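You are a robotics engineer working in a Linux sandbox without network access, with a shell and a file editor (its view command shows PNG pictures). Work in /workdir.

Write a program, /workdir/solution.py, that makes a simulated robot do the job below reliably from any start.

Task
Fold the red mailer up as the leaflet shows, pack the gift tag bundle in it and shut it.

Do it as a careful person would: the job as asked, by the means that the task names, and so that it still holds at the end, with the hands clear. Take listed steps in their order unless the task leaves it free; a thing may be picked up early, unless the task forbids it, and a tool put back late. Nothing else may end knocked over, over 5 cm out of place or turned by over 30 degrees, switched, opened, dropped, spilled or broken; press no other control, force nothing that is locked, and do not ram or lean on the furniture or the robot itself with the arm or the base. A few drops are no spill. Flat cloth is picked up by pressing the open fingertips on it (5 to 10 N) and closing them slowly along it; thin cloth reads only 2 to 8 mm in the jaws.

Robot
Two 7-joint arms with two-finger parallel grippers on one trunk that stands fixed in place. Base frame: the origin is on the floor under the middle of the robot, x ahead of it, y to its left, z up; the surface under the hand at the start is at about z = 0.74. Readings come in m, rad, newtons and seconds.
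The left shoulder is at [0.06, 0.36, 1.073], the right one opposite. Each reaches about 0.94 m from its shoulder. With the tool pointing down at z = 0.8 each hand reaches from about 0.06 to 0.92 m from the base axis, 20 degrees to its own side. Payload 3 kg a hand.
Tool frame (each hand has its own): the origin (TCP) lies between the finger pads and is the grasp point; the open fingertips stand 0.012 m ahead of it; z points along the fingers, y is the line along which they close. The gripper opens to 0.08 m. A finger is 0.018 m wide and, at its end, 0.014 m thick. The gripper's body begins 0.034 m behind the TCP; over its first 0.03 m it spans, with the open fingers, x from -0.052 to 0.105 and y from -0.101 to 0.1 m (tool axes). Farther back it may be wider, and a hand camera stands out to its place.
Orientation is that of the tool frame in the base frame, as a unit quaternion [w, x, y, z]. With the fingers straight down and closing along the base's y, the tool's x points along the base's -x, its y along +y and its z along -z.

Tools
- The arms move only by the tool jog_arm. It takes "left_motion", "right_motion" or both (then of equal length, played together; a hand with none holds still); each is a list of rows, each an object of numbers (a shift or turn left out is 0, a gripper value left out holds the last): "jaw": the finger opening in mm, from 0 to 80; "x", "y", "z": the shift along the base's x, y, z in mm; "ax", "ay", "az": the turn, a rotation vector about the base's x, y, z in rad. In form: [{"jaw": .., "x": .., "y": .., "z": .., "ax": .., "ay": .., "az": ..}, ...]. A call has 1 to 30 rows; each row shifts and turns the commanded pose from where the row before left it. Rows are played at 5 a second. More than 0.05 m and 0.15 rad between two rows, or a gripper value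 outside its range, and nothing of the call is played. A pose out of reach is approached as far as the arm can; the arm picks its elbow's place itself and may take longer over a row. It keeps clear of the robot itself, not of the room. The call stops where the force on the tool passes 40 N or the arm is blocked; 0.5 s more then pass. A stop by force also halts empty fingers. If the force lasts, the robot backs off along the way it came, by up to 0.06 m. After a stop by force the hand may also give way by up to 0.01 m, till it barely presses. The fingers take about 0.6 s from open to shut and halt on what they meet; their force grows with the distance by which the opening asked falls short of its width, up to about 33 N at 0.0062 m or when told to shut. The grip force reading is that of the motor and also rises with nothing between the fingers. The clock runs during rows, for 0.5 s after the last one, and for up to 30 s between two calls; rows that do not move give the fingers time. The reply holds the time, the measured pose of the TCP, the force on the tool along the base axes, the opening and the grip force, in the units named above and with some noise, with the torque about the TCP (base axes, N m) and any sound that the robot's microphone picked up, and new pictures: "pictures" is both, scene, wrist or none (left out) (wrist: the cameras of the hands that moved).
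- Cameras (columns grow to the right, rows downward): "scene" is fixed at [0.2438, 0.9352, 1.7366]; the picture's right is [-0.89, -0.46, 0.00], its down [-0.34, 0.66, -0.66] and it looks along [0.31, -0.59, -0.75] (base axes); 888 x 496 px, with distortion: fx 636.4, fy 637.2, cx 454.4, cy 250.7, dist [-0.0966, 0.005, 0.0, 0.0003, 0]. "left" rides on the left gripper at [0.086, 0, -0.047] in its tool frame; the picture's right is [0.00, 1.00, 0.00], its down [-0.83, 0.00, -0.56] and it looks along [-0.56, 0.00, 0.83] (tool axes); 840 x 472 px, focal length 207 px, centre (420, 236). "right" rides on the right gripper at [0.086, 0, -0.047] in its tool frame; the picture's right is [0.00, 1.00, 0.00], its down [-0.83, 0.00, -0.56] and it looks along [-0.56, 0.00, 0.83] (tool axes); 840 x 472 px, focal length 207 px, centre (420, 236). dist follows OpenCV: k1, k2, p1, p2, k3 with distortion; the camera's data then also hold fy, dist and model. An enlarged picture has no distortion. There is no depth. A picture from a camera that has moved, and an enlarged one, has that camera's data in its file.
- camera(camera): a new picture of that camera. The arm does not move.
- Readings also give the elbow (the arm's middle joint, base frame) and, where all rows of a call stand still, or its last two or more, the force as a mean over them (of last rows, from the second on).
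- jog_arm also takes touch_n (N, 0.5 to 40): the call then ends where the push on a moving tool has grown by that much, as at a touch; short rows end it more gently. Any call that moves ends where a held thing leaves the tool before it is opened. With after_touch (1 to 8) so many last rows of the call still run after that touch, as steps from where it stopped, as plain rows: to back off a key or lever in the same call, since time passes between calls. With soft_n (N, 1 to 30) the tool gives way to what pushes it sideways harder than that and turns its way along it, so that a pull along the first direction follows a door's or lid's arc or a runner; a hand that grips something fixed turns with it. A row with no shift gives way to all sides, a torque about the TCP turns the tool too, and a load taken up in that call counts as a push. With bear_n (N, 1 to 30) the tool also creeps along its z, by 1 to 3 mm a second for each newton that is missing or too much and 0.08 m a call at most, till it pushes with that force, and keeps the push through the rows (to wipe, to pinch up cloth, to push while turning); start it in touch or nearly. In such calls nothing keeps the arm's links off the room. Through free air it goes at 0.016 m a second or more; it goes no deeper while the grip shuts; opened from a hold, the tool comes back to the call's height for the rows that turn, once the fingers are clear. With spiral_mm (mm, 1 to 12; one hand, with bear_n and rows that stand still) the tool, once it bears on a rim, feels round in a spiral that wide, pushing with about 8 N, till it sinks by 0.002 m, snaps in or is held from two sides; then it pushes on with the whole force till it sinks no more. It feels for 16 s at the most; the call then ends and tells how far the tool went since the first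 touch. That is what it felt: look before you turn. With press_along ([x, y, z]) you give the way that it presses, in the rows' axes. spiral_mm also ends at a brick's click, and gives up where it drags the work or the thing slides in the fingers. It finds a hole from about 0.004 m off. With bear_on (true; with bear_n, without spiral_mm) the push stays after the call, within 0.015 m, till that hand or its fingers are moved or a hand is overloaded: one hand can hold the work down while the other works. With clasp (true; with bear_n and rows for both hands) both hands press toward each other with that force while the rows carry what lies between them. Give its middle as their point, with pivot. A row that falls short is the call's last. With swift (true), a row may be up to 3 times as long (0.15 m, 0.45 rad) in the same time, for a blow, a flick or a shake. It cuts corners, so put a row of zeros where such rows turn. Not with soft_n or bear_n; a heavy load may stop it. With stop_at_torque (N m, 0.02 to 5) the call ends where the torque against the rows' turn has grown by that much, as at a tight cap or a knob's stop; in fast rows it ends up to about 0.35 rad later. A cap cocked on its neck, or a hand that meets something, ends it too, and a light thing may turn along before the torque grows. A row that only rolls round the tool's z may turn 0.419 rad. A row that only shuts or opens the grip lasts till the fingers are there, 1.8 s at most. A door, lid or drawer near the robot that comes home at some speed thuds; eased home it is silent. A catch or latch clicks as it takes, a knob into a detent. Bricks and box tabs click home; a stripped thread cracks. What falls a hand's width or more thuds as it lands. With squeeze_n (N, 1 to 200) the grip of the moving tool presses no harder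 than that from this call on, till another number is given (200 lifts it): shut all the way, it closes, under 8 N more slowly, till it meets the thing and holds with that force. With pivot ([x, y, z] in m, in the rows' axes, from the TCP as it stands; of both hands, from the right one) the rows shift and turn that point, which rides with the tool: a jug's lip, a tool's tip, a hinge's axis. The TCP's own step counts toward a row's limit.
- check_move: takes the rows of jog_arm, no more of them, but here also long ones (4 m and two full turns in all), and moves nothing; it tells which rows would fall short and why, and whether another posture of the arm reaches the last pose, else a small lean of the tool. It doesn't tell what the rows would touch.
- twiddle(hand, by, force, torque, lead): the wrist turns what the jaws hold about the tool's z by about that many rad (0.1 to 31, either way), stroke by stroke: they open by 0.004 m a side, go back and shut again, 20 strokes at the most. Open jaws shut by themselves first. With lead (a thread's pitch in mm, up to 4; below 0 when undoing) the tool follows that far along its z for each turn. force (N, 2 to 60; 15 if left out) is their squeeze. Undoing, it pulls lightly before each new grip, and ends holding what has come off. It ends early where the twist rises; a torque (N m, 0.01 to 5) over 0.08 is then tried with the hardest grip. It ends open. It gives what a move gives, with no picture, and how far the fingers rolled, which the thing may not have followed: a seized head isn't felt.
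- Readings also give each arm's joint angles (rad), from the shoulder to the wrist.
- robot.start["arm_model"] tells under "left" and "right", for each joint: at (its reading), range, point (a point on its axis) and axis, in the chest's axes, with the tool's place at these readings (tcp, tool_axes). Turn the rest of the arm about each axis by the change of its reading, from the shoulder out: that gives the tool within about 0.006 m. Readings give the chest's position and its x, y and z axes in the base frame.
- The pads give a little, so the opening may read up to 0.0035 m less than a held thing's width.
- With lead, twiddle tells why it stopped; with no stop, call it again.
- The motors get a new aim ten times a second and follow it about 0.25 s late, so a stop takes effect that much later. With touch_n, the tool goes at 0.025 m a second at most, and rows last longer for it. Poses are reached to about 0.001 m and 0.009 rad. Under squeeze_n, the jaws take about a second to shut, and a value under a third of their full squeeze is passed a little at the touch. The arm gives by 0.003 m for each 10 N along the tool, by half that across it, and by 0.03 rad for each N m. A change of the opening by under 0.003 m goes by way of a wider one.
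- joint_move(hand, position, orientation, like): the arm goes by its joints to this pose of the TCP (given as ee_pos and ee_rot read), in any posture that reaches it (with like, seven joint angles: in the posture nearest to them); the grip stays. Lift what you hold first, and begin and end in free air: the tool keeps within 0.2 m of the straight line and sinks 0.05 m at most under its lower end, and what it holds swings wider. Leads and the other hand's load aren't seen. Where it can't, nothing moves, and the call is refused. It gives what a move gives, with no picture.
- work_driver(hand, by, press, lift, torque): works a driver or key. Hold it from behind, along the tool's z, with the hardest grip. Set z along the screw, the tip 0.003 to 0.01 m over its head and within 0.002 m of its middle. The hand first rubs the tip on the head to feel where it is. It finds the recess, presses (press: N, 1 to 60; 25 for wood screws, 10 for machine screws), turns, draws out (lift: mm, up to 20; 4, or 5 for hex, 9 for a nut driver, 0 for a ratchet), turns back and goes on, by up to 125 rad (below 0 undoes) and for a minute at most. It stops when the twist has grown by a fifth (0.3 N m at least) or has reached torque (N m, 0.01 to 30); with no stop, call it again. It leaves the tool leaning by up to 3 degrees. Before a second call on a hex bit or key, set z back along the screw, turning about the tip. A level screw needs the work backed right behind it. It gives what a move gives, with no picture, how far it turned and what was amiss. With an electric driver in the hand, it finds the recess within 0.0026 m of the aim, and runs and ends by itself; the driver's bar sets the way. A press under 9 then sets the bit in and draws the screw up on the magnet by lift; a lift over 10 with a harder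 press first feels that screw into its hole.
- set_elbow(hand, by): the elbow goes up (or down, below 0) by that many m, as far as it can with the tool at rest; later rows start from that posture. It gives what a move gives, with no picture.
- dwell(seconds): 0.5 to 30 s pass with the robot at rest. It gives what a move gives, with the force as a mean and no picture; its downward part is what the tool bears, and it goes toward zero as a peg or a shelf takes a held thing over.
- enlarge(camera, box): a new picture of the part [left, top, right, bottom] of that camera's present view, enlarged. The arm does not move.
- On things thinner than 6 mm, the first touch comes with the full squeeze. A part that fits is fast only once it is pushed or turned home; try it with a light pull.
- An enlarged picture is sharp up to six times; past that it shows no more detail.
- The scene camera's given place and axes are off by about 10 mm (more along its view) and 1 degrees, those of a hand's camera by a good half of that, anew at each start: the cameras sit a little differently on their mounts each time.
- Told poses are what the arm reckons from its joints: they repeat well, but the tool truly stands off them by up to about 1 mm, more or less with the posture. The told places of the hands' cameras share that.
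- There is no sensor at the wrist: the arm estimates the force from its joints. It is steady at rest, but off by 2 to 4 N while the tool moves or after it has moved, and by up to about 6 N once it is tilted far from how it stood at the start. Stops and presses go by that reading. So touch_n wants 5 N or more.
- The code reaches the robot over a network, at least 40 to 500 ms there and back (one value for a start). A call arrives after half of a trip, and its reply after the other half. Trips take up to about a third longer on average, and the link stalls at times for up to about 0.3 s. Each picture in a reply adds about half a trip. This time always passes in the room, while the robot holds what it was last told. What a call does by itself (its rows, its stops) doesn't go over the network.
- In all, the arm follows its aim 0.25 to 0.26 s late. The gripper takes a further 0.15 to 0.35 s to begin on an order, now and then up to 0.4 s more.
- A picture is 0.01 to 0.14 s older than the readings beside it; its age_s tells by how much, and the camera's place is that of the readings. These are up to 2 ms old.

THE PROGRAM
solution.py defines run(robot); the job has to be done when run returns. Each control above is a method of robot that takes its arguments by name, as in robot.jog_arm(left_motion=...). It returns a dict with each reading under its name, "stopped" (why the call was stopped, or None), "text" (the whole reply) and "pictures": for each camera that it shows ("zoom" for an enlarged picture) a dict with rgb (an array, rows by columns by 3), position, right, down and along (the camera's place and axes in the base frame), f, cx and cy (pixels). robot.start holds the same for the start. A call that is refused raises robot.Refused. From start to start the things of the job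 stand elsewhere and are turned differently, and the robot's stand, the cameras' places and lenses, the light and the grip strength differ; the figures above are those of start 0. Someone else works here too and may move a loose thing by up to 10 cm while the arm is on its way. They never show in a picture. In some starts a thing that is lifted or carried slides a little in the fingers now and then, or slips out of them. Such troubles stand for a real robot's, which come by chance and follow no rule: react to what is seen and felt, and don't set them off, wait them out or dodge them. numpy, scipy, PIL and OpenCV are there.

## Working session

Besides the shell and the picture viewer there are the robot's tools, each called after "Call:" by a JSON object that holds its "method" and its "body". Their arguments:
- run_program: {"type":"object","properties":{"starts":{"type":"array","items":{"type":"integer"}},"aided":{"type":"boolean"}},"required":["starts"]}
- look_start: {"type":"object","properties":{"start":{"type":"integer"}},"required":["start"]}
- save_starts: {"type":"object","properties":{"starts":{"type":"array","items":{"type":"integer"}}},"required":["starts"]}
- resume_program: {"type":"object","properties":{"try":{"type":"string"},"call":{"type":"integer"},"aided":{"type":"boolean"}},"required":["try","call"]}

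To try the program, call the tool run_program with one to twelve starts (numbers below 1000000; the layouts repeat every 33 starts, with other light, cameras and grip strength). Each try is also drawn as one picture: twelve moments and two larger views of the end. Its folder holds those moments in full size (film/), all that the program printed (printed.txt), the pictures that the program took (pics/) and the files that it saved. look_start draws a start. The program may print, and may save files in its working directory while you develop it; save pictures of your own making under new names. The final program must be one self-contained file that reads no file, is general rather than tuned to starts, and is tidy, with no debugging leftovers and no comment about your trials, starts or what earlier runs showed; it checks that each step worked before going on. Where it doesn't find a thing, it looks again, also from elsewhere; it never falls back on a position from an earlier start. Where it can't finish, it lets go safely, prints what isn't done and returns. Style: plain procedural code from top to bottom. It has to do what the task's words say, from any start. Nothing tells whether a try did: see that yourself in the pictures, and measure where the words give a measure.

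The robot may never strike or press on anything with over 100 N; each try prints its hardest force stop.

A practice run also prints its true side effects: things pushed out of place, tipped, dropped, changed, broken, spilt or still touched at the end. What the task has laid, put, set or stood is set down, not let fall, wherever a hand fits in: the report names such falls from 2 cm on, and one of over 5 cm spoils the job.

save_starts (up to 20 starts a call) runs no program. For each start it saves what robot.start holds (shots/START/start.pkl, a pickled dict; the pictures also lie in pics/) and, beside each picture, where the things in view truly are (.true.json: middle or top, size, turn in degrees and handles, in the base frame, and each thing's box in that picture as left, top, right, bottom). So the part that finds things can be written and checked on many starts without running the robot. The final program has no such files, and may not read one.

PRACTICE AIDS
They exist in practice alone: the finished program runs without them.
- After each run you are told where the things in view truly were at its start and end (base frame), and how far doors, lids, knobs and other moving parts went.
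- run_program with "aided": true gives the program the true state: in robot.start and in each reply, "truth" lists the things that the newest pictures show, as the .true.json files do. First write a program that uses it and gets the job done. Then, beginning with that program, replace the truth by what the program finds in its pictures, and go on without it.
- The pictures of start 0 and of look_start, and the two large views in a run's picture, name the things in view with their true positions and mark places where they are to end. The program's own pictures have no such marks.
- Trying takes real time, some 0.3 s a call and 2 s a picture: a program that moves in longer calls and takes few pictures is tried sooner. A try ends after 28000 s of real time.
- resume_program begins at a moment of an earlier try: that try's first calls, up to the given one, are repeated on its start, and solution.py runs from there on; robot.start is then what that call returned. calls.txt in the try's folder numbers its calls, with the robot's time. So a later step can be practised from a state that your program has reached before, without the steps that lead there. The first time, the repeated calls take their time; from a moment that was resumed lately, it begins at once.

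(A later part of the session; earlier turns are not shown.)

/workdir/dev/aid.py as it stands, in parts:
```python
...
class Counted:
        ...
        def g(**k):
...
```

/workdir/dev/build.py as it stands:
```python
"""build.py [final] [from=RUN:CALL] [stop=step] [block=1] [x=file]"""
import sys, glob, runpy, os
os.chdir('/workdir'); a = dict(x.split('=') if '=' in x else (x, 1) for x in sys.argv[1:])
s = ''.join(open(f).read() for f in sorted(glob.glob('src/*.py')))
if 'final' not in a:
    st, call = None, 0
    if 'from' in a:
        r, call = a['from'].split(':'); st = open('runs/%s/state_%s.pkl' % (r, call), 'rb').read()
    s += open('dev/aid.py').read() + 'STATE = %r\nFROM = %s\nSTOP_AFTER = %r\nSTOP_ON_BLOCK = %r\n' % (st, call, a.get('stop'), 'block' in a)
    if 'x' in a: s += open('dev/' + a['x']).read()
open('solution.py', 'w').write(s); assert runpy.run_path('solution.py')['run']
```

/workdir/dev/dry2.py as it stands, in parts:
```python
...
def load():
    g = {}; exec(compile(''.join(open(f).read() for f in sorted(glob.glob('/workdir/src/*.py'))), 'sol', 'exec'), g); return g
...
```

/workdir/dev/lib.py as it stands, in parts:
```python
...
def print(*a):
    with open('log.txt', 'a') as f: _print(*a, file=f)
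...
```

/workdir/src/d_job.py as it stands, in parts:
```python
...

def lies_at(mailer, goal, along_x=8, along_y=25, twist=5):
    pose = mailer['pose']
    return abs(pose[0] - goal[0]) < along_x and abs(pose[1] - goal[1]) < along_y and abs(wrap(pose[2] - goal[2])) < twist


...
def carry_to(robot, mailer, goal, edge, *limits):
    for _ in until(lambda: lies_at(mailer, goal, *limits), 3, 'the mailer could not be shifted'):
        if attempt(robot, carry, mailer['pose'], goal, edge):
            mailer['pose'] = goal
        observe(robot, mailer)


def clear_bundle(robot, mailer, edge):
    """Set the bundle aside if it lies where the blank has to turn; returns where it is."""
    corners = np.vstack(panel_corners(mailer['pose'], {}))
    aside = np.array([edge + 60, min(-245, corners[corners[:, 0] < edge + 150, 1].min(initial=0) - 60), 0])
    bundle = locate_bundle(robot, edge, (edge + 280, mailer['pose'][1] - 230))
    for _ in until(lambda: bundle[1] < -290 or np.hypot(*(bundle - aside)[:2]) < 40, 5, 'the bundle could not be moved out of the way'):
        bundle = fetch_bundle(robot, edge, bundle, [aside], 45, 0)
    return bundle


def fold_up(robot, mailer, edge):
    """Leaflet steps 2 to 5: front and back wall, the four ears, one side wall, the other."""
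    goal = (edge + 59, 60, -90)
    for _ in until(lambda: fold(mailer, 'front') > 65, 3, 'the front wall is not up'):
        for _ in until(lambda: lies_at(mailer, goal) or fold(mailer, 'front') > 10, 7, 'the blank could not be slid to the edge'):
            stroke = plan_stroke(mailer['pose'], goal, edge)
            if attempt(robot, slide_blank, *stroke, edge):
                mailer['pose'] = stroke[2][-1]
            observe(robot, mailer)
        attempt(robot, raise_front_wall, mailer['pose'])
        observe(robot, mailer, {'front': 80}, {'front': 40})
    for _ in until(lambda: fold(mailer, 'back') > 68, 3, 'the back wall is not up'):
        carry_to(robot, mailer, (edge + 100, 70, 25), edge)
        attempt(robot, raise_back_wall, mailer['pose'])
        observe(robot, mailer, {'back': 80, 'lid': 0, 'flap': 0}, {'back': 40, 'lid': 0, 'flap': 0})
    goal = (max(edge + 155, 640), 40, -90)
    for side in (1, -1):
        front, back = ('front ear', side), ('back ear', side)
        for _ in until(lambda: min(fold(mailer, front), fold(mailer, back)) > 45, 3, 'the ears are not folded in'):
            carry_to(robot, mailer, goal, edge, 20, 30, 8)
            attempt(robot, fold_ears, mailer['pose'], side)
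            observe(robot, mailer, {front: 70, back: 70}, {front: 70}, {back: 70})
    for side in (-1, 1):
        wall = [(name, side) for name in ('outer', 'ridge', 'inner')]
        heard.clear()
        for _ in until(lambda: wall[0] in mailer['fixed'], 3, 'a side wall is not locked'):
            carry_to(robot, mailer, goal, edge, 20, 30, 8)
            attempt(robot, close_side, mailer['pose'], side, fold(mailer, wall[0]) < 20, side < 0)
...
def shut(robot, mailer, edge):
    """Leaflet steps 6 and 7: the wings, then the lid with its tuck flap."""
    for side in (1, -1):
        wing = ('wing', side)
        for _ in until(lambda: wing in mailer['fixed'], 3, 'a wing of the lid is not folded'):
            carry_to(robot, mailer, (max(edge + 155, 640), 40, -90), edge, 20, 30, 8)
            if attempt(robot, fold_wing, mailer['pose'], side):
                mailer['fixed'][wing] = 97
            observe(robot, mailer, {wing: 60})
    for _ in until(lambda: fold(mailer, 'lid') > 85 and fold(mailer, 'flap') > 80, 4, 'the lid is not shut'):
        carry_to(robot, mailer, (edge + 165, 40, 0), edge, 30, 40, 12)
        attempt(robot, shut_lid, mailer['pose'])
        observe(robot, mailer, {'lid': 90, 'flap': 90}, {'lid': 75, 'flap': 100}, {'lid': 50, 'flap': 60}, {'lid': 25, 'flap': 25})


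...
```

```bash
cd /workdir && python - <<'EOF'
import re
p='src/d_job.py'; s=open(p).read()
s=s.replace("""def lies_at(mailer, goal, along_x=8, along_y=25, twist=5):""","""def station(name, edge):
    \"\"\"Where the mailer has to lie for a step, so that both arms have room and reach.\"\"\"
    return {'front': (edge + 59, 335 - edge / 2, -90), 'back': (edge + 100, 375 - edge / 2, 25),
            'sides': (max(edge + 130, 640), 15, -90), 'lid': (edge + 165, 15, 0)}[name]


def lies_at(mailer, goal, along_x=8, along_y=22, twist=5):""")
s=s.replace("goal = (edge + 59, 60, -90)","goal = station('front', edge)")
s=s.replace("carry_to(robot, mailer, (edge + 100, 70, 25), edge)","carry_to(robot, mailer, station('back', edge), edge)")
s=s.replace("goal = (max(edge + 155, 640), 40, -90)","goal = station('sides', edge)")
s=s.replace("carry_to(robot, mailer, goal, edge, 20, 30, 8)","carry_to(robot, mailer, goal, edge, 18, 25, 8)")
s=s.replace("carry_to(robot, mailer, (max(edge + 155, 640), 40, -90), edge, 20, 30, 8)","carry_to(robot, mailer, station('sides', edge), edge, 18, 35, 8)")
s=s.replace("carry_to(robot, mailer, (edge + 165, 40, 0), edge, 30, 40, 12)","carry_to(robot, mailer, station('lid', edge), edge, 30, 40, 12)")
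s=s.replace("lambda: bundle[1] < -290 or np.hypot(*(bundle - aside)[:2]) < 40","lambda: bundle[0] < aside[0] + 30 and bundle[1] < aside[1] + 20")
open(p,'w').write(s)
EOF
cat > /tmp/d4.py <<'EOF'
import sys; sys.path.insert(0,'/workdir/dev'); from dry2 import *
L=pickle.load(open('/workdir/dev/layouts.pkl','rb')); g=load()
def sim(b,e):
    goal=g['station']('front',e); out=[]
    for n in range(7):
        if g['lies_at'](dict(pose=b),goal): return out
        try: c,l,p=g['plan_stroke'](b,goal,e)
        except g['Unfinished']: return out+['FAIL']
        b=tuple(p[-1]); b=(b[0],b[1],g['wrap'](b[2])); out.append('%s%s'%(np.array(b),'L' if max(l) else ''))
    return out+['FAIL7']
for k in range(33):
    b=tuple(L[k]['box']); e=min((395,445,495,547),key=lambda e:abs(b[0]-140-e))
    print(k,e,np.array(b),*sim(b,e))
bad=0;tot=0
for e in (395,445,495,547):
    for dx in (110,140,190):
        for y in (-120,50,260):
            for yaw in range(-180,180,45):
                o=sim((e+dx,y,yaw),e); tot+=1
                if o and 'FAIL' in o[-1]: print('bad',e,dx,y,yaw,o[-2:]); bad+=1
print(bad,tot)
EOF
time python /tmp/d4.py | cut -c1-150
```

```text
0 495 [653. 206.  -4.] [610.  88.  -4.] [610.  88. -52.]L [554.  88. -90.]
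1 445 [579. 161. -94.] [504. 112. -90.]
2 395 [529. 229.  25.] [545. 160.  -7.] [454. 138. -90.]
3 445 [590. -23. -94.] [504. 112. -90.]
4 445 [ 604.  182. -116.] [504. 112. -90.]
5 495 [660. 120. -70.] [554.  88. -90.]
6 495 [650.  33. -12.] [610.  88. -51.]L [554.  88. -90.]
7 445 [594. -28. -93.] [504. 112. -90.]
8 495 [ 620.  -23. -125.] [554.  88. -90.]
9 445 [583. 178. -28.] [504. 112. -90.]
10 547 [667.  -9.   7.] [657.  62. -71.]L [606.  62. -90.]
11 395 [525. -88. -20.] [454. 138. -90.]
12 445 [587. 108. -43.] [504. 112. -90.]
13 395 [ 554.   76. -118.] [454. 138. -90.]
14 395 [534. 185. -87.] [454. 138. -90.]
15 445 [595.  52. -17.] [504. 112. -90.]
16 445 [598.  52. -79.] [504. 112. -90.]
17 495 [654.  69. -44.] [554.  88. -90.]
18 547 [670. 179. -34.] [657.  62. -71.]L [606.  62. -90.]
19 445 [594.   8. -14.] [504. 112. -90.]
20 495 [618. -87. -16.] [554.  88. -90.]
21 547 [689. 185. -30.] [657.  62. -70.]L [606.  62. -90.]
22 445 [586.  67.  68.] [598. 107.  -2.] [600. 112. -46.]L [504. 112. -90.]
23 495 [644.  -4. -49.] [554.  88. -90.]
24 547 [675.   6.  16.] [657.  62. -11.]L [657.  62. -70.]L [606.  62. -90.]
25 395 [552. 117. 114.] [550. 138. 173.] [454. 138. -90.]
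26 445 [586. 178.   8.] [600. 112. -47.]L [504. 112. -90.]
27 495 [623.  -2. -93.] [554.  88. -90.]
28 495 [621. 175. -87.] [554.  88. -90.]
29 495 [610.  27. -78.] [554.  88. -90.]
30 495 [ 633.  128. -161.] [554.  88. -90.]
31 395 [ 538.   59. -108.] [454. 138. -90.]
32 547 [707. 117.  25.] [657.  62.  -4.]L [657.  62. -68.]L [606.  62. -90.]
bad 547 190 50 -180 ['FAIL']
bad 547 190 50 0 ['FAIL']
bad 547 190 260 -45 ['FAIL']
bad 547 190 260 135 ['FAIL']
4 288
real	0m11.154s
user	0m11.082s
sys	0m0.091s
```

```bash
cd /workdir && python dev/build.py
```

```text
(no output)
```

Call:
{"method": "run_program", "body": {"starts": [2,3,8,32], "aided": true}}

```text
start 2: the program ran to its end; ended at 497 s after 248 calls; force stops 1, the hardest at 40 N; side effects: none; picture: runs/050_start2/film.png
truly, at the start (base frame, m): red mailer middle [0.529, 0.229, 0.741], turned 25.0 degrees; gift tag bundle middle [0.725, 0.016, 0.751], turned -122.0 degrees; red mailer inside top [0.528, 0.232, 0.742], turned 25.0 degrees; red mailer tuck flap middle [0.432, 0.437, 0.741], turned to 0.0 degrees (shut 90.0, open 0.0); red mailer right lid wing middle [0.549, 0.412, 0.741], turned to 0.0 degrees (shut 90.0, open 0.0); red mailer lid middle [0.463, 0.37, 0.741], turned to -0.0 degrees (shut 90.0, open 0.0); red mailer left lid wing middle [0.375, 0.331, 0.741], turned to 0.0 degrees (shut 90.0, open 0.0); red mailer back wall middle [0.496, 0.3, 0.741], turned to -0.0 degrees (shut 90.0, open 0.0); red mailer right back ear middle [0.593, 0.343, 0.741], turned to 0.0 degrees (shut 90.0, open 0.0); red mailer left back ear middle [0.4, 0.253, 0.741], turned to 0.0 degrees (shut 90.0, open 0.0); red mailer right outer wall middle [0.63, 0.276, 0.741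], turned to -0.0 degrees (shut 90.0, open 0.0); red mailer left front ear middle [0.465, 0.114, 0.741], turned to -0.0 degrees (shut 90.0, open 0.0); red mailer right wall top middle [0.654, 0.287, 0.741], turned to 0.0 degrees (shut 90.0, open 0.0); red mailer right inner wall middle [0.679, 0.299, 0.741], turned to 0.0 degrees (shut 90.0, open 0.0); red mailer left inner wall middle [0.38, 0.158, 0.741], turned to -0.0 degrees (shut 90.0, open 0.0); red mailer left outer wall middle [0.429, 0.181, 0.741], turned to -0.0 degrees (shut 90.0, open 0.0)
truly, at the end (base frame, m): red mailer middle [0.541, 0.119, 0.793], turned -121.0 degrees; gift tag bundle middle [0.456, -0.246, 0.75], turned -180.0 degrees; red mailer inside top [0.542, 0.118, 0.79], turned -121.0 degrees; red mailer front wall middle [0.553, 0.112, 0.852], turned to 87.1 degrees (shut 90.0, open 0.0); red mailer right front ear middle [0.512, 0.036, 0.829], turned to 84.1 degrees (shut 90.0, open 0.0); red mailer left front ear middle [0.6, 0.183, 0.829], turned to 85.0 degrees (shut 90.0, open 0.0); red mailer right outer wall middle [0.484, 0.024, 0.794], turned to 1.4 degrees (shut 90.0, open 0.0); red mailer right wall top middle [0.471, 0.0, 0.794], turned to 1.3 degrees (shut 90.0, open 0.0); red mailer right inner wall middle [0.459, -0.024, 0.794], turned to 1.2 degrees (shut 90.0, open 0.0); red mailer left inner wall middle [0.635, 0.174, 0.804], turned to 70.5 degrees (shut 90.0, open 0.0); red mailer left outer wall middle [0.609, 0.197, 0.797], turned to 51.3 degrees (shut 90.0, open 0.0); red mailer right back ear middle [0.521, 0.027, 0.766], turned to 75.6 degrees (shut 90.0, open 0.0); red mailer left wall top middle [0.636, 0.199, 0.801], turned to 33.2 degrees (shut 90.0, open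 0.0); red mailer back wall middle [0.571, 0.101, 0.744], turned to 85.4 degrees (shut 90.0, open 0.0); red mailer left back ear middle [0.611, 0.177, 0.766], turned to 83.6 degrees (shut 90.0, open 0.0); red mailer lid middle [0.637, 0.062, 0.744], turned to -8.6 degrees (shut 90.0, open 0.0)
truly, parts that move: red mailer tuck flap turns from 90 (shut) to 0 (open) degrees: 0 at the start, -1.1 to 1.4 on the way, 1.4 at the end; red mailer right lid wing turns from 90 (shut) to 0 (open) degrees: 0 at the start, 0 to 0.4 on the way, 0 at the end; red mailer lid turns from 90 (shut) to 0 (open) degrees: -0 at the start, -28.4 to 9.3 on the way, -8.6 at the end; red mailer left lid wing turns from 90 (shut) to 0 (open) degrees: 0 at the start, -0.1 to 0.2 on the way, -0.1 at the end; red mailer back wall turns from 90 (shut) to 0 (open) degrees: -0 at the start, -1.2 to 152.7 on the way, 85.4 at the end; red mailer right back ear turns from 90 (shut) to 0 (open) degrees: 0 at the start, -10.3 to 151.4 on the way, 75.6 at the end; red mailer left back ear turns from 90 (shut) to 0 (open) degrees: 0 at the start, -27.5 to 151.7 on the way, 83.6 at the end; red mailer right outer wall turns from 90 (shut) to 0 (open) degrees: -0 at the start, -0.4 to 5.1 on the way, 1.4 at the end
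Not done: folding, packing, shutting (the mailer could not be made out).

start 3: the program ran to its end; ended at 447 s after 194 calls; force stops 1, the hardest at 40 N; side effects: none; picture: runs/050_start3/film.png
truly, at the start (base frame, m): red mailer middle [0.59, -0.023, 0.741], turned -94.0 degrees; gift tag bundle middle [0.798, -0.225, 0.751], turned -57.0 degrees; red mailer inside top [0.594, -0.023, 0.742], turned -94.0 degrees; red mailer left inner wall middle [0.6, 0.142, 0.741], turned to 0.0 degrees (shut 90.0, open 0.0); red mailer left wall top middle [0.599, 0.115, 0.741], turned to 0.0 degrees (shut 90.0, open 0.0); red mailer left front ear middle [0.52, 0.088, 0.741], turned to -0.0 degrees (shut 90.0, open 0.0); red mailer left outer wall middle [0.597, 0.088, 0.741], turned to -0.0 degrees (shut 90.0, open 0.0); red mailer left back ear middle [0.674, 0.079, 0.741], turned to 0.0 degrees (shut 90.0, open 0.0); red mailer front wall middle [0.512, -0.018, 0.741], turned to 0.0 degrees (shut 90.0, open 0.0); red mailer right inner wall middle [0.58, -0.188, 0.741], turned to 0.0 degrees (shut 90.0, open 0.0); red mailer right front ear middle [0.507, -0.125, 0.741], turned to -0.0 degrees (shut 90.0, open 0.0); red mailer right wall top middle [0.582, -0.161, 0.741], turned to 0.0 degrees (shut 90.0, open 0.0); red mailer left lid wing middle [0.754, 0.063, 0.741], turned to 0.0 degrees (shut 90.0, open 0.0); red mailer right outer wall middle [0.583, -0.134, 0.741], turned to -0.0 degrees (shut 90.0, open 0.0); red mailer back wall middle [0.669, -0.028, 0.741], turned to -0.0 degrees (shut 90.0, open 0.0); red mailer right back ear middle [0.66, -0.134, 0.741], turned to 0.0 degrees (shut 90.0, open 0.0)
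truly, at the end (base frame, m): red mailer middle [0.525, 0.05, 0.793], turned -108.0 degrees; gift tag bundle middle [0.503, -0.27, 0.751], turned 1.0 degrees; red mailer inside top [0.527, 0.049, 0.789], turned -108.0 degrees; red mailer front wall middle [0.534, 0.047, 0.852], turned to 86.7 degrees (shut 90.0, open 0.0); red mailer left front ear middle [0.566, 0.126, 0.83], turned to 84.6 degrees (shut 90.0, open 0.0); red mailer right front ear middle [0.513, -0.037, 0.83], turned to 82.0 degrees (shut 90.0, open 0.0); red mailer left inner wall middle [0.601, 0.124, 0.806], turned to 70.8 degrees (shut 90.0, open 0.0); red mailer left wall top middle [0.599, 0.149, 0.803], turned to 39.7 degrees (shut 90.0, open 0.0); red mailer left outer wall middle [0.574, 0.141, 0.798], turned to 50.8 degrees (shut 90.0, open 0.0); red mailer right outer wall middle [0.492, -0.056, 0.793], turned to 1.2 degrees (shut 90.0, open 0.0); red mailer left back ear middle [0.585, 0.122, 0.766], turned to 80.2 degrees (shut 90.0, open 0.0); red mailer right back ear middle [0.531, -0.046, 0.766], turned to 75.7 degrees (shut 90.0, open 0.0); red mailer right wall top middle [0.484, -0.082, 0.793], turned to 1.2 degrees (shut 90.0, open 0.0); red mailer back wall middle [0.562, 0.038, 0.744], turned to 81.2 degrees (shut 90.0, open 0.0); red mailer lid middle [0.635, 0.014, 0.744], turned to -8.6 degrees (shut 90.0, open 0.0); red mailer right inner wall middle [0.477, -0.108, 0.793], turned to 1.1 degrees (shut 90.0, open 0.0)
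truly, parts that move: red mailer left inner wall turns from 90 (shut) to 0 (open) degrees: 0 at the start, 0 to 125.6 on the way, 70.8 at the end; red mailer left wall top turns from 90 (shut) to 0 (open) degrees: 0 at the start, 0 to 73.8 on the way, 39.7 at the end; red mailer left front ear turns from 90 (shut) to 0 (open) degrees: -0 at the start, -60.8 to 160.1 on the way, 84.6 at the end; red mailer left outer wall turns from 90 (shut) to 0 (open) degrees: -0 at the start, -0 to 90.5 on the way, 50.8 at the end; red mailer left back ear turns from 90 (shut) to 0 (open) degrees: 0 at the start, -24.3 to 151.1 on the way, 80.2 at the end; red mailer front wall turns from 90 (shut) to 0 (open) degrees: 0 at the start, -0.5 to 158.2 on the way, 86.7 at the end; red mailer right inner wall turns from 90 (shut) to 0 (open) degrees: 0 at the start, 0 to 1.1 on the way, 1.1 at the end; red mailer right front ear turns from 90 (shut) to 0 (open) degrees: -0 at the start, -60.8 to 160.4 on the way, 82 at the end
Not done: folding, packing, shutting (the mailer could not be made out).

start 8: the program ran to its end; ended at 406 s after 201 calls; force stops 1, the hardest at 40 N; side effects: none; picture: runs/050_start8/film.png
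truly, at the start (base frame, m): red mailer middle [0.62, -0.023, 0.741], turned -125.0 degrees; gift tag bundle middle [0.721, -0.182, 0.753], turned 35.0 degrees; red mailer inside top [0.623, -0.025, 0.742], turned -125.0 degrees; red mailer left front ear middle [0.617, 0.109, 0.741], turned to -0.0 degrees (shut 90.0, open 0.0); red mailer left inner wall middle [0.714, 0.113, 0.741], turned to -0.0 degrees (shut 90.0, open 0.0); red mailer left wall top middle [0.698, 0.091, 0.741], turned to -0.0 degrees (shut 90.0, open 0.0); red mailer left outer wall middle [0.683, 0.069, 0.741], turned to -0.0 degrees (shut 90.0, open 0.0); red mailer front wall middle [0.555, 0.022, 0.741], turned to -0.0 degrees (shut 90.0, open 0.0); red mailer left back ear middle [0.744, 0.021, 0.741], turned to 0.0 degrees (shut 90.0, open 0.0); reindeer hind leg middle [0.702, -0.653, 0.754], turned -90.0 degrees; reindeer foreleg middle [0.702, -0.711, 0.754], turned -90.0 degrees; reindeer foreleg middle [0.702, -0.597, 0.754], turned -90.0 degrees; ribbed rest middle [0.702, -0.625, 0.746], turned 0.0 degrees; red mailer back wall middle [0.684, -0.067, 0.741], turned to -0.0 degrees (shut 90.0, open 0.0); reindeer hind leg middle [0.702, -0.539, 0.754], turned -90.0 degrees
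truly, at the end (base frame, m): red mailer middle [0.567, 0.065, 0.793], turned -115.0 degrees; gift tag bundle middle [0.557, -0.269, 0.751], turned 1.0 degrees; red mailer inside top [0.568, 0.064, 0.79], turned -115.0 degrees; red mailer front wall middle [0.578, 0.06, 0.853], turned to 85.1 degrees (shut 90.0, open 0.0); red mailer left front ear middle [0.62, 0.135, 0.83], turned to 83.6 degrees (shut 90.0, open 0.0); red mailer left inner wall middle [0.653, 0.128, 0.804], turned to 68.9 degrees (shut 90.0, open 0.0); red mailer left wall top middle [0.653, 0.153, 0.802], turned to 39.5 degrees (shut 90.0, open 0.0); red mailer left outer wall middle [0.627, 0.149, 0.797], turned to 51.8 degrees (shut 90.0, open 0.0); red mailer right front ear middle [0.546, -0.022, 0.831], turned to 79.6 degrees (shut 90.0, open 0.0); red mailer left back ear middle [0.632, 0.13, 0.766], turned to 83.0 degrees (shut 90.0, open 0.0); red mailer right outer wall middle [0.52, -0.036, 0.793], turned to 1.0 degrees (shut 90.0, open 0.0); red mailer right wall top middle [0.509, -0.061, 0.793], turned to 1.2 degrees (shut 90.0, open 0.0); red mailer back wall middle [0.599, 0.05, 0.744], turned to 84.5 degrees (shut 90.0, open 0.0); red mailer right lid wing middle [0.63, -0.071, 0.745], turned to 1.3 degrees (shut 90.0, open 0.0); red mailer right inner wall middle [0.499, -0.085, 0.794], turned to 1.1 degrees (shut 90.0, open 0.0); red mailer right back ear middle [0.558, -0.029, 0.766], turned to 75.4 degrees (shut 90.0, open 0.0)
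truly, parts that move: red mailer left front ear turns from 90 (shut) to 0 (open) degrees: -0 at the start, -70.4 to 164.1 on the way, 83.6 at the end; red mailer left inner wall turns from 90 (shut) to 0 (open) degrees: -0 at the start, -0 to 124.2 on the way, 68.9 at the end; red mailer left wall top turns from 90 (shut) to 0 (open) degrees: -0 at the start, -0.2 to 74 on the way, 39.5 at the end; red mailer left outer wall turns from 90 (shut) to 0 (open) degrees: -0 at the start, -0 to 90.5 on the way, 51.8 at the end; red mailer front wall turns from 90 (shut) to 0 (open) degrees: -0 at the start, -0.2 to 160.8 on the way, 85.1 at the end; red mailer left back ear turns from 90 (shut) to 0 (open) degrees: 0 at the start, -28.5 to 150.1 on the way, 83 at the end; red mailer back wall turns from 90 (shut) to 0 (open) degrees: -0 at the start, -0.1 to 153.2 on the way, 84.5 at the end; red mailer right front ear turns from 90 (shut) to 0 (open) degrees: -0 at the start, -68.9 to 158.7 on the way, 79.6 at the end
Not done: folding, packing, shutting (an arm was blocked).

start 32: the program ran to its end; ended at 298 s after 131 calls; force stops 0; side effects: tag mailer on the floor; picture: runs/050_start32/film.png
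truly, at the start (base frame, m): red mailer middle [0.707, 0.117, 0.741], turned 25.0 degrees; gift tag bundle middle [0.839, -0.082, 0.751], turned 45.0 degrees; red mailer inside top [0.706, 0.121, 0.742], turned 25.0 degrees; red mailer left lid wing middle [0.554, 0.22, 0.741], turned to 0.0 degrees (shut 90.0, open 0.0); red mailer tuck flap middle [0.61, 0.326, 0.741], turned to -0.0 degrees (shut 90.0, open 0.0); red mailer left back ear middle [0.578, 0.142, 0.741], turned to 0.0 degrees (shut 90.0, open 0.0); red mailer lid middle [0.642, 0.258, 0.741], turned to -0.0 degrees (shut 90.0, open 0.0); red mailer back wall middle [0.674, 0.188, 0.741], turned to -0.0 degrees (shut 90.0, open 0.0); red mailer left front ear middle [0.643, 0.002, 0.741], turned to -0.0 degrees (shut 90.0, open 0.0); red mailer left inner wall middle [0.558, 0.047, 0.741], turned to -0.0 degrees (shut 90.0, open 0.0); red mailer left wall top middle [0.582, 0.059, 0.741], turned to -0.0 degrees (shut 90.0, open 0.0); red mailer left outer wall middle [0.607, 0.07, 0.741], turned to -0.0 degrees (shut 90.0, open 0.0); red mailer right lid wing middle [0.728, 0.301, 0.741], turned to 0.0 degrees (shut 90.0, open 0.0); reindeer hind leg middle [0.752, -0.49, 0.754], turned -90.0 degrees
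truly, at the end (base frame, m): red mailer middle [0.37, 0.258, 0.002], turned -167.0 degrees; gift tag bundle middle [0.608, -0.245, 0.751], turned 0.0 degrees; red mailer inside top [0.371, 0.254, 0.003], turned -167.0 degrees
truly, parts that move: red mailer left lid wing turns from 90 (shut) to 0 (open) degrees: 0 at the start, 0 to 0 on the way, 0 at the end; red mailer tuck flap turns from 90 (shut) to 0 (open) degrees: -0 at the start, -0 to -0 on the way, 0 at the end; red mailer left back ear turns from 90 (shut) to 0 (open) degrees: 0 at the start, 0 to 1.1 on the way, 0.4 at the end; red mailer lid turns from 90 (shut) to 0 (open) degrees: -0 at the start, -0 to 1.3 on the way, 1.3 at the end; red mailer back wall turns from 90 (shut) to 0 (open) degrees: -0 at the start, -0.1 to 1 on the way, 1 at the end; red mailer left front ear turns from 90 (shut) to 0 (open) degrees: -0 at the start, -66 to -0 on the way, -31.9 at the end; red mailer left inner wall turns from 90 (shut) to 0 (open) degrees: -0 at the start, -1.1 to 0.3 on the way, 0.3 at the end; red mailer left wall top turns from 90 (shut) to 0 (open) degrees: -0 at the start, -1.4 to 0.3 on the way, 0.3 at the end
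Not done: folding, packing, shutting (the mailer could not be made out).
```

```bash
cd /workdir; for k in 32 2; do echo == $k; grep '^\*' runs/050_start$k/log.txt | cut -c1-230; done
```

```text
== 32
* survey edge 547.0 mount [2.9 -2.2 1.4 -0.1 -0.2 -0.4] #9 t=18 [707.2 116.4 25.4] sh1.00 err[0.1 0.6 -0.4]  | 
* bundle #11 [841.0 -83.0 45.0] true [839 -82 751 45]
* bundle #19 [740.1 -119.1 50.0] true [738 -117 751 51]
* bundle #21 [738.3 -118.2 50.2] true [738 -117 751 51]
* bundle #35 [609.0 -245.0 0.0] true [608 -245 751 0]
* seen #38 t=82 [707.5 116.3 25.3] sh1.00 err[-0.1 0.8 -0.3]  | 
* seen #56 t=119 [681.8 81.3 -8.6] sh1.00 err[0.1 0.7 -0.4]  | lbe=1 liwa=-1 lwat=-1
* seen #76 t=162 [663.9 64.3 -66.4] sh1.00 err[-0.6 0.4 -0.6]  | rfe=1
* seen #95 t=200 [608.5 60.9 -88.2] sh0.98 err[-1.0 0.5 -0.8]  | 
* seen #108 t=244 [608.9 61.6 -88.1] sh0.90 err[-0.4 0.1 0.1] front=91 | fwa=90 lfe=-32 rfe=-32
*  > heard: thud, thud, thud
== 2
* survey edge 396.6 mount [1.4 3.6 -1.4 0.5 -0.2 -0.2] #9 t=12 [528.9 228.4 25.0] sh1.00 err[0.3 0.5 -0.0]  | 
* bundle #11 [727.5 16.3 56.9] true [725 16 751 58]
* bundle #19 [688.1 -6.9 58.0] true [686 -7 751 58]
* bundle #21 [686.9 -6.2 58.2] true [686 -7 751 58]
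* bundle #35 [458.0 -245.0 0.0] true [456 -246 750 0]
* seen #38 t=60 [529.0 228.9 25.0] sh0.99 err[0.0 0.1 0.0]  | 
* seen #57 t=92 [547.4 174.3 -0.4] sh1.00 err[-0.4 -0.3 0.4]  | lwat=-1
* seen #74 t=121 [552.1 159.8 -25.2] sh1.00 err[0.8 0.6 0.2]  | 
* STOPPED stopped in row 1 (left hand): the force on the tool passed its limit at 40 N (the readings [0.05 0.38 0.07 2.68 -0.30 0.09 0.41] [0.43 0.97 0.19 1.43 -0.24 0.76 0.70]
* BLOCKED slide_blank
* seen #90 t=148 [555.3 156.8 -20.7] sh1.00 err[-0.3 0.1 -0.3]  | 
* seen #115 t=186 [463.1 136.7 -88.4] sh0.94 err[0.7 0.9 0.4]  | 
* seen #128 t=226 [463.9 135.9 -88.3] sh0.87 err[-0.1 0.1 0.3] front=89 | fwa=88 lfe=-27
* seen #138 t=254 [495.1 177.7 24.5] sh0.81 err[1.0 -0.1 0.5] front=88 | rbe=1 riwa=1 rwat=1
* seen #157 t=306 [500.3 170.4 25.6] sh0.75 err[-0.9 -1.1 0.4] front=88 back=90 lid=-16 flap=2 | bwa=86 l=-10 lbe=-10 rbe=-10 riwa=1 rwat=1 tf=-1
* seen #168 t=333 [638.6 18.1 -89.6] sh0.74 err[1.1 0.4 -0.4] front=89 back=87 lid=-14 flap=3 | lfe=-27 rbe=-10 rfe=-27 riwa=1 rwat=1
* seen #183 t=372 [638.8 18.0 -89.5] sh0.72 err[1.0 0.2 0.5] front=89 back=85 lid=-15 flap=4 fe+=70 be+=75 | lfe=-27 rbe=76 rfe=85 riwa=1 rwat=1
* seen #198 t=410 [637.0 17.8 -89.3] sh0.79 err[0.8 1.0 0.3] front=90 back=83 lid=-14 flap=-52 fe+=70 be+=72 fe-=70 be-=73 | lfe=79 rbe=76 rfe=85 riwa=1 rwat=1
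* BLOCKED close_side
```

View /workdir/runs/050_start32/film.png

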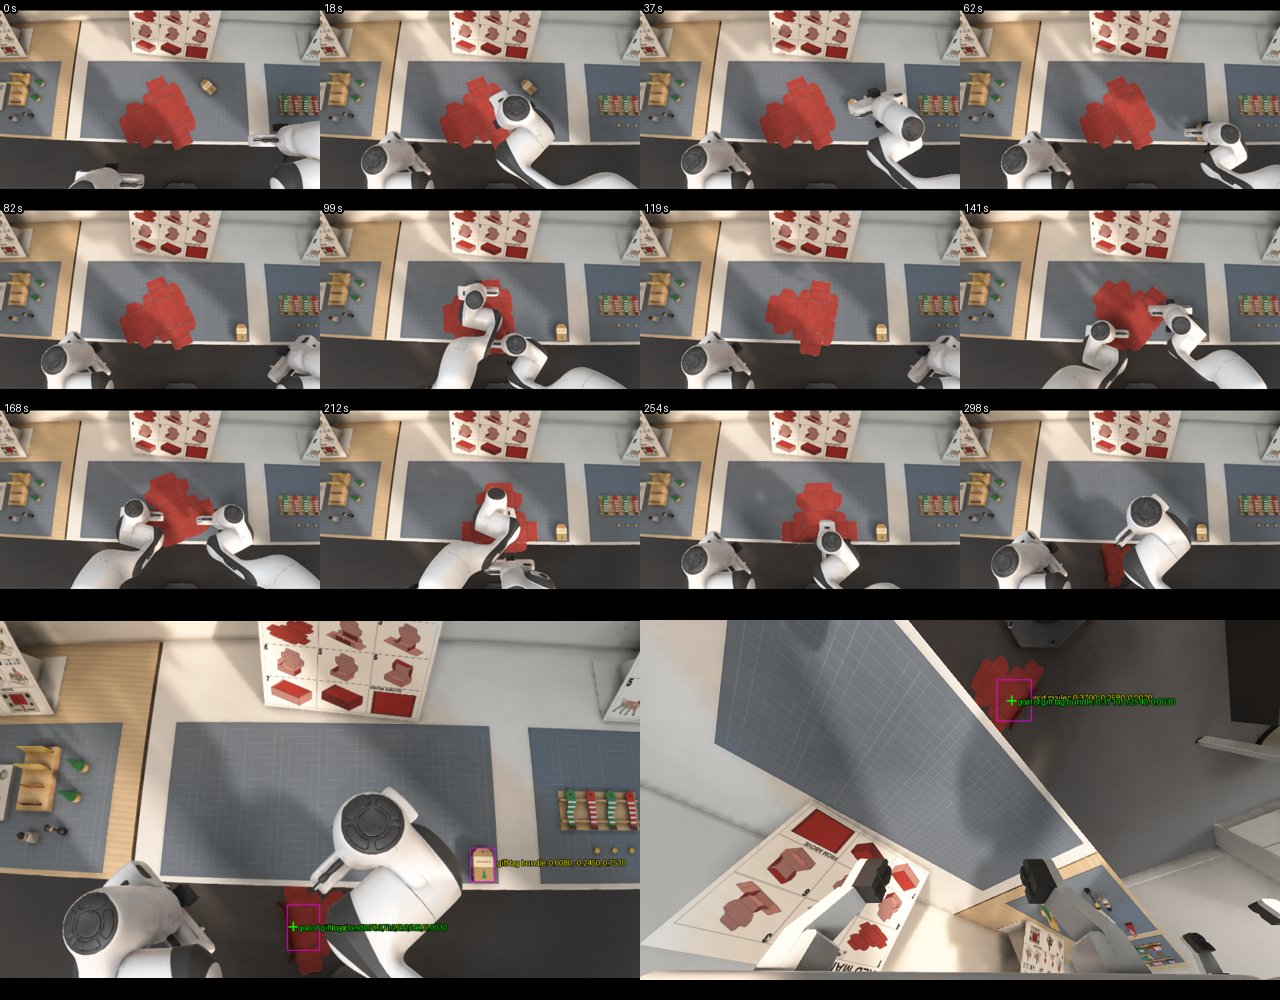

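```bash
cd /workdir && tail -22 runs/050_start32/log.txt | cut -c1-200; echo; grep -A30 'seen #198' runs/050_start2/log.txt | cut -c1-220; grep -B12 STOPPED runs/050_start2/log.txt | cut -c1-200
```

```text
  slide_blank:17 #86 t=181 L[-123.6 98.4 1.4] f[-1 1 -0] w0.0 R[122.4 -114.0 0.6] f[3 -3 2] w0.0 | lbe=1 [1 -5 1] y-17 t0
  slide_blank:17 #87 t=183 L[-111.6 109.0 1.8] f[-0 1 1] w0.0 R[109.9 -124.6 0.3] f[0 -2 1] w0.0 |  [1 -5 1] y-22 t0
  slide_blank:17 #88 t=185 L[-121.1 86.4 1.8] f[1 3 4] w0.0 R[100.2 -148.0 1.7] f[1 -2 0] w0.0 |  [-9 -28 1] y-22 t0
  slide_blank:17 #89 t=187 L[-131.4 62.9 1.6] f[-0 3 4] w0.0 R[89.1 -171.9 1.5] f[1 -2 0] w0.0 |  [-19 -52 1] y-23 t0
  slide_blank:19 #90 t=188 L[-134.3 68.0 7.0] f[-0 -0 -2] w0.0 R[92.0 -177.3 5.8] f[1 -2 0] w0.0 |  [-20 -51 1] y-23 t0
* seen #95 t=200 [608.5 60.9 -88.2] sh0.98 err[-1.0 0.5 -0.8]  | 
  press:5 #97 t=206 L[-24.6 11.6 15.0] f[1 0 1] |  [-1 1 1] y-1 t0
  press:6 #98 t=209 L[-24.6 11.9 5.2] f[-1 -1 16] |  [-1 1 1] y-1 t0
  raise_front_wall:9 #100 t=214 L[-24.6 11.9 5.2] f[-1 0 16] R[29.4 -115.0 -26.9] f[2 -1 1] w0.0 |  [-1 1 1] y-1 t0
  raise_front_wall:10 #101 t=220 L[-24.9 12.4 5.2] f[0 1 15] R[29.0 -33.0 23.0] f[1 -5 3] w0.0 | fwa=139 lfe=-3 rfe=-3 [-1 2 1] y-1 t0
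  raise_front_wall:11 #102 t=225 L[-25.0 12.5 5.2] f[0 2 14] R[28.9 -26.2 12.5] f[2 -5 11] w0.0 | fwa=160 lfe=-66 rfe=-66 [-1 2 1] y-1 t0
  raise_front_wall:12 #103 t=229 L[-25.0 12.5 5.2] f[1 3 15] R[29.7 -118.4 66.5] f[2 -0 1] w0.0 | fwa=91 lfe=-32 rfe=-32 [-1 2 1] y-1 t0
* seen #108 t=244 [608.9 61.6 -88.1] sh0.90 err[-0.4 0.1 0.1] front=91 | fwa=90 lfe=-32 rfe=-32
  pinch_front_wall:4 #110 t=252 R[22.0 -53.2 28.0] f[1 -1 0] | fwa=90 lfe=-32 rfe=-32 [-0 0 1] y0 t0
  pinch_front_wall:5 #111 t=254 R[22.0 -53.1 28.1] f[1 -0 0] w1.6 | fwa=91 lfe=-32 rfe=-32 [-0 0 1] y0 t0
  carry:8 #112 t=260 R[2.2 81.8 28.8] f[1 -1 1] w1.6 | fwa=91 lfe=-32 rfe=-32 [-38 40 1] y113 t0
  carry:9 #113 t=261 R[2.2 81.9 28.0] f[0 0 3] | fwa=94 lfe=-32 rfe=-32 [-48 36 1] y112 t0
*  > heard: thud, thud, thud
  back_out:6 #128 t=293 |  [-204 -232 -738] y-79 t1
  back_out:7 #129 t=294 |  [-204 -232 -738] y-79 t1
  back_out:6 #130 t=296 |  [-204 -232 -738] y-79 t1
  back_out:7 #131 t=298 |  [-204 -232 -738] y-79 t1

* seen #198 t=410 [637.0 17.8 -89.3] sh0.79 err[0.8 1.0 0.3] front=90 back=83 lid=-14 flap=-52 fe+=70 be+=72 fe-=70 be-=73 | lfe=79 rbe=76 rfe=85 riwa=1 rwat=1
  pinch_front_wall:4 #200 t=416 R[52.2 -53.4 25.7] f[-2 -2 2] | bwa=80 fwa=89 l=-10 lbe=77 lfe=79 rbe=76 rfe=85 riwa=1 rwat=1 [1 1 1] y0 t0
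  pinch_front_wall:5 #201 t=417 R[52.2 -53.4 25.7] f[-2 -1 1] w1.8 | bwa=80 fwa=90 l=-10 lbe=77 lfe=79 rbe=76 rfe=85 rwat=1 [1 0 1] y0 t0
  roll_side_wall:13 #203 t=424 L[-288.9 -4.1 110.1] f[-1 -1 1] w0.0 R[50.9 -53.9 30.3] f[-1 -1 2] w1.8 | bwa=77 fwa=88 l=-10 lbe=76 lfe=79 lowa=23 rbe=76 rfe=85 rwat=1 [-1 -1 3] y-1 t3
  roll_side_wall:14 #204 t=426 L[-289.1 -4.4 110.1] f[-1 -1 1] w0.0 R[51.9 -53.7 26.2] f[-1 -2 2] | bwa=78 fwa=88 l=-10 lbe=76 lfe=79 lowa=23 rbe=76 rfe=85 rwat=1 [-1 0 1] y-1 t0
  roll_side_wall:15 #205 t=427 L[-289.0 -4.3 110.1] f[-1 -1 1] w0.0 R[51.9 -53.6 26.5] f[-1 -2 4] w1.8 | bwa=77 fwa=90 l=-10 lbe=76 lfe=78 lowa=14 rbe=76 rfe=85 rwat=1 [-0 0 1] y-1 t0
  roll_side_wall:16 #206 t=428 L[-289.0 -4.4 110.1] f[-1 -1 1] w0.0 R[51.9 -53.7 26.1] f[-3 -0 8] w1.8 | bwa=77 fwa=90 l=-10 lbe=76 lfe=78 lowa=13 rbe=76 rfe=85 rwat=1 [-0 0 1] y-1 t0
  roll_side_wall:17 #207 t=430 L[-194.6 -4.5 18.8] f[-1 -1 2] w0.0 R[52.2 -53.9 26.1] f[-2 0 9] w1.8 | bwa=77 fwa=90 lbe=76 lfe=78 lowa=13 lwat=1 rbe=76 rfe=85 rwat=1 [-0 0 1] y-1 t0
  roll_side_wall:18 #208 t=438 L[-78.2 -11.0 49.7] f[-1 1 4] R[53.4 -53.4 26.1] f[0 -0 9] w1.8 | bwa=77 fwa=90 lbe=98 lfe=90 liwa=42 lowa=90 lwat=61 rbe=76 rfe=85 rwat=1 [1 0 1] y-1 t0
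  roll_side_wall:18 #209 t=439 L[-76.3 -11.0 35.7] f[-1 0 4] R[53.4 -53.4 26.1] f[-0 -0 8] w1.8 | bwa=78 fwa=90 lbe=94 lfe=90 liwa=74 lowa=90 lwat=54 rbe=76 rfe=85 rwat=1 [1 0 1] y-1 t0
  roll_side_wall:21 #210 t=440 L[-69.7 -11.6 33.0] f[-1 1 1] R[53.3 -53.5 26.0] f[-1 -1 9] w1.8 | bwa=78 fwa=90 lbe=89 lfe=89 liwa=74 lowa=88 lwat=55 rbe=76 rfe=85 rwat=1 [1 0 1] y0 t0
  roll_side_wall:21 #211 t=442 L[-69.1 -10.8 25.1] f[0 0 2] R[53.3 -53.5 26.0] f[-1 -1 9] w1.8 | bwa=78 fwa=90 lbe=89 lfe=89 liwa=84 lowa=88 lwat=53 rbe=76 rfe=85 rwat=1 [1 0 1] y0 t0
  roll_side_wall:21 #212 t=443 L[-71.1 -11.0 18.3] f[-0 0 3] R[53.2 -53.5 26.0] f[1 -2 7] w1.8 | bwa=78 fwa=90 lbe=89 lfe=89 liwa=95 lowa=89 lwat=51 rbe=76 rfe=85 rwat=1 [1 0 1] y0 t0
  roll_side_wall:21 #213 t=444 L[-73.2 -11.1 13.4] f[1 -1 2] R[53.2 -53.5 26.0] f[0 -1 7] w1.8 | bwa=78 fwa=90 lbe=89 lfe=89 liwa=105 lowa=89 lwat=48 rbe=76 rfe=85 rwat=1 [1 0 1] y0 t0
  roll_side_wall:21 #214 t=445 L[-76.5 -11.0 13.6] f[1 -1 -1] R[52.1 -53.6 26.0] f[-1 -1 7] w1.8 | bwa=79 fwa=91 lbe=89 lfe=90 liwa=114 lowa=90 lwat=48 rbe=76 rfe=85 rwat=1 [-0 0 2] y0 t1
  roll_side_wall:21 #215 t=447 L[-80.1 -11.2 14.3] f[2 -1 1] R[51.6 -53.8 26.2] f[-2 -1 9] w1.8 | bwa=80 fwa=90 lbe=89 lfe=90 liwa=118 lowa=90 lwat=51 rbe=76 rfe=85 rwat=1 [-1 -1 2] y0 t0
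  roll_side_wall:21 #216 t=448 L[-82.3 -10.5 14.6] f[-1 -1 2] w6.9 R[52.2 -53.8 26.1] f[-2 -2 8] w1.8 | bwa=80 fwa=90 lbe=90 lfe=90 liwa=124 lowa=90 lwat=55 rbe=76 rfe=85 rwat=1 [-0 0 2] y0 t1
  roll_side_wall:22 #217 t=448 L[-82.4 -10.4 14.8] f[-0 -1 2] w6.4 R[52.3 -53.8 26.4] f[-2 -2 2] w1.8 | bwa=80 fwa=90 lbe=90 lfe=90 liwa=122 lowa=90 lwat=56 rbe=76 rfe=85 rwat=1 [-0 0 2] y0 t1
  lock_side_wall:13 #218 t=450 L[-82.3 -10.8 15.7] f[2 -0 -1] R[51.7 -53.7 26.5] f[-4 -1 3] w1.8 | bwa=81 fwa=90 lbe=90 lfe=90 liwa=119 lowa=90 lwat=56 rbe=76 rfe=85 rwat=1 [-1 0 2] y0 t1
  lock_side_wall:14 #219 t=451 L[-82.2 -10.7 8.3] f[1 2 13] R[52.2 -54.1 26.0] f[-3 1 2] w1.8 | bwa=82 fwa=90 lbe=90 lfe=90 liwa=121 lowa=90 lwat=56 rbe=76 rfe=85 rwat=1 [-1 -1 1] y0 t0
  lock_side_wall:15 #220 t=453 L[-83.4 -10.6 8.2] f[-0 1 14] w6.2 R[52.1 -54.1 26.1] f[-2 -1 1] w1.8 | bwa=82 fwa=90 lbe=90 lfe=90 liwa=122 lowa=90 lwat=58 rbe=76 rfe=85 rwat=1 [-1 -1 1] y0 t0
  lock_side_wall:18 #222 t=458 L[-83.5 -10.9 8.2] f[-1 0 14] w6.2 R[54.3 105.0 171.3] f[-2 -1 4] | bwa=82 fwa=90 l=-10 lbe=90 lfe=90 liwa=121 lowa=90 lwat=58 rbe=76 rfe=85 tf=-1 [-1 -1 1] y0 t0
  lock_side_wall:19 #223 t=460 L[-83.4 -10.9 8.2] f[-1 1 13] w6.2 R[54.6 13.8 171.2] f[-1 -1 2] | bwa=92 fwa=90 l=-2 lbe=90 lfe=90 liwa=121 lowa=90 lwat=59 rbe=76 rfe=85 [-1 -1 1] y0 t0
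  lock_side_wall:23 #224 t=460 L[-83.4 -10.9 8.2] f[-0 -2 19] w6.2 R[54.5 13.9 171.6] f[-0 -1 0] | bwa=92 fwa=90 l=-3 lbe=90 lfe=90 liwa=121 lowa=90 lwat=59 rbe=76 rfe=85 [-1 -1 1] y0 t0
  lock_side_wall:23 #225 t=461 L[-83.5 -10.9 8.1] f[-1 -0 22] w6.2 R[54.5 13.8 171.6] f[-1 -1 -0] | bwa=92 fwa=90 l=-3 lbe=90 lfe=90 liwa=120 lowa=90 lwat=60 rbe=76 rfe=85 [-1 -1 1] y0 t0
  lock_side_wall:23 #226 t=462 L[-83.6 -10.9 7.7] f[-1 1 26] w6.2 R[54.5 13.8 171.6] f[-1 -1 0] | bwa=92 fwa=90 l=-3 lbe=90 lfe=90 liwa=115 lowa=90 lwat=65 rbe=76 rfe=85 [-1 -1 2] y0 t0
  back_out:6 #227 t=464 L[-83.9 -11.3 8.3] f[-1 -0 2] R[54.5 14.2 171.3] f[-2 -1 2] | bwa=92 fwa=90 l=-3 lbe=90 lfe=90 liwa=108 lowa=90 lwat=58 rbe=76 rfe=85 [-1 -2 1] y-1 t0
  back_out:7 #228 t=465 L[-84.4 -14.6 34.3] f[-1 1 -0] R[54.5 14.2 171.3] f[-2 -1 2] | bwa=92 fwa=90 l=-8 lbe=89 lfe=89 liwa=104 lowa=88 lwat=48 rbe=76 rfe=84 [-13 -5 18] y-1 t6
  back_out:6 #229 t=466 L[-84.3 -14.7 34.2] f[-1 0 0] R[54.5 14.2 171.3] f[-2 -1 2] | bwa=92 fwa=90 l=-8 lbe=89 lfe=89 liwa=104 lowa=88 lwat=48 rbe=76 rfe=84 [-13 -5 18] y-1 t6
  back_out:7 #230 t=468 L[-84.2 -14.7 34.2] f[1 0 0] | bwa=92 fwa=90 l=-8 lbe=89 lfe=89 liwa=105 lowa=88 lwat=47 rbe=76 rfe=84 [-13 -6 16] y-1 t9
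* BLOCKED close_side
  slide_blank:17 #65 t=102 L[-135.2 77.2 0.7] f[-1 0 1] w0.0 R[137.4 -89.1 5.3] f[1 -0 2] w0.0 | liwa=-1 lwat=-1 [2 -2 1] y-5 t0
  slide_blank:17 #66 t=103 L[-125.1 86.0 0.4] f[-0 0 1] w0.0 R[129.6 -111.8 4.7] f[-0 2 1] w0.0 | liwa=-1 lwat=-1 [4 -6 1] y-12 t0
  slide_blank:17 #67 t=105 L[-112.3 93.8 1.1] f[-1 0 0] w0.0 R[120.3 -132.5 4.9] f[0 -0 1] w0.0 |  [6 -11 1] y-18 t0
  slide_blank:17 #68 t=107 L[-97.7 100.1 0.9] f[-1 -0 0] w0.0 R[109.1 -151.4 4.6] f[1 1 3] w0.0 |  [9 -19 1] y-25 t0
  slide_blank:19 #69 t=108 L[-99.6 105.9 5.4] f[0 -0 -1] w0.0 R[110.4 -158.0 9.1] f[-0 1 1] w0.0 |  [6 -14 1] y-25 t0
* seen #74 t=121 [552.1 159.8 -25.2] sh1.00 err[0.8 0.6 0.2]  | 
  slide_blank:10 #76 t=126 L[-159.3 80.6 7.9] f[-0 1 0] w0.0 R[159.5 -78.9 8.6] f[0 1 1] w0.0 |  [1 1 1] y0 t0
  slide_blank:11 #77 t=128 L[-159.2 80.5 0.4] f[-0 1 6] w0.0 R[159.4 -79.1 0.5] f[-2 -1 6] w0.0 |  [1 1 1] y0 t0
  slide_blank:17 #78 t=128 L[-159.3 80.6 1.5] f[1 0 0] w0.0 R[159.5 -78.9 2.6] f[-2 -0 1] w0.0 |  [1 1 1] y0 t0
  slide_blank:17 #79 t=129 L[-156.2 76.8 1.4] f[-0 -0 0] w0.0 R[156.7 -76.4 0.9] f[0 1 -1] w0.0 |  [1 1 1] y0 t0
  slide_blank:17 #80 t=130 L[-152.0 73.3 1.4] f[-1 1 -0] w0.0 R[153.2 -72.5 0.7] f[-0 0 1] w0.0 |  [1 1 1] y0 t0
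  slide_blank:17 #81 t=131 L[-150.2 71.0 0.6] f[-1 0 1] R[150.4 -69.7 2.0] f[-1 1 1] w0.0 |  [2 -1 1] y0 t0
* STOPPED stopped in row 1 (left hand): the force on the tool passed its limit at 40 N (the readings [0.05 0.38 0.07 2.68 -0.30 0.09 0.41] [0.43 0.97 0.19 1.43 -0.24 0.76 0.70]
```

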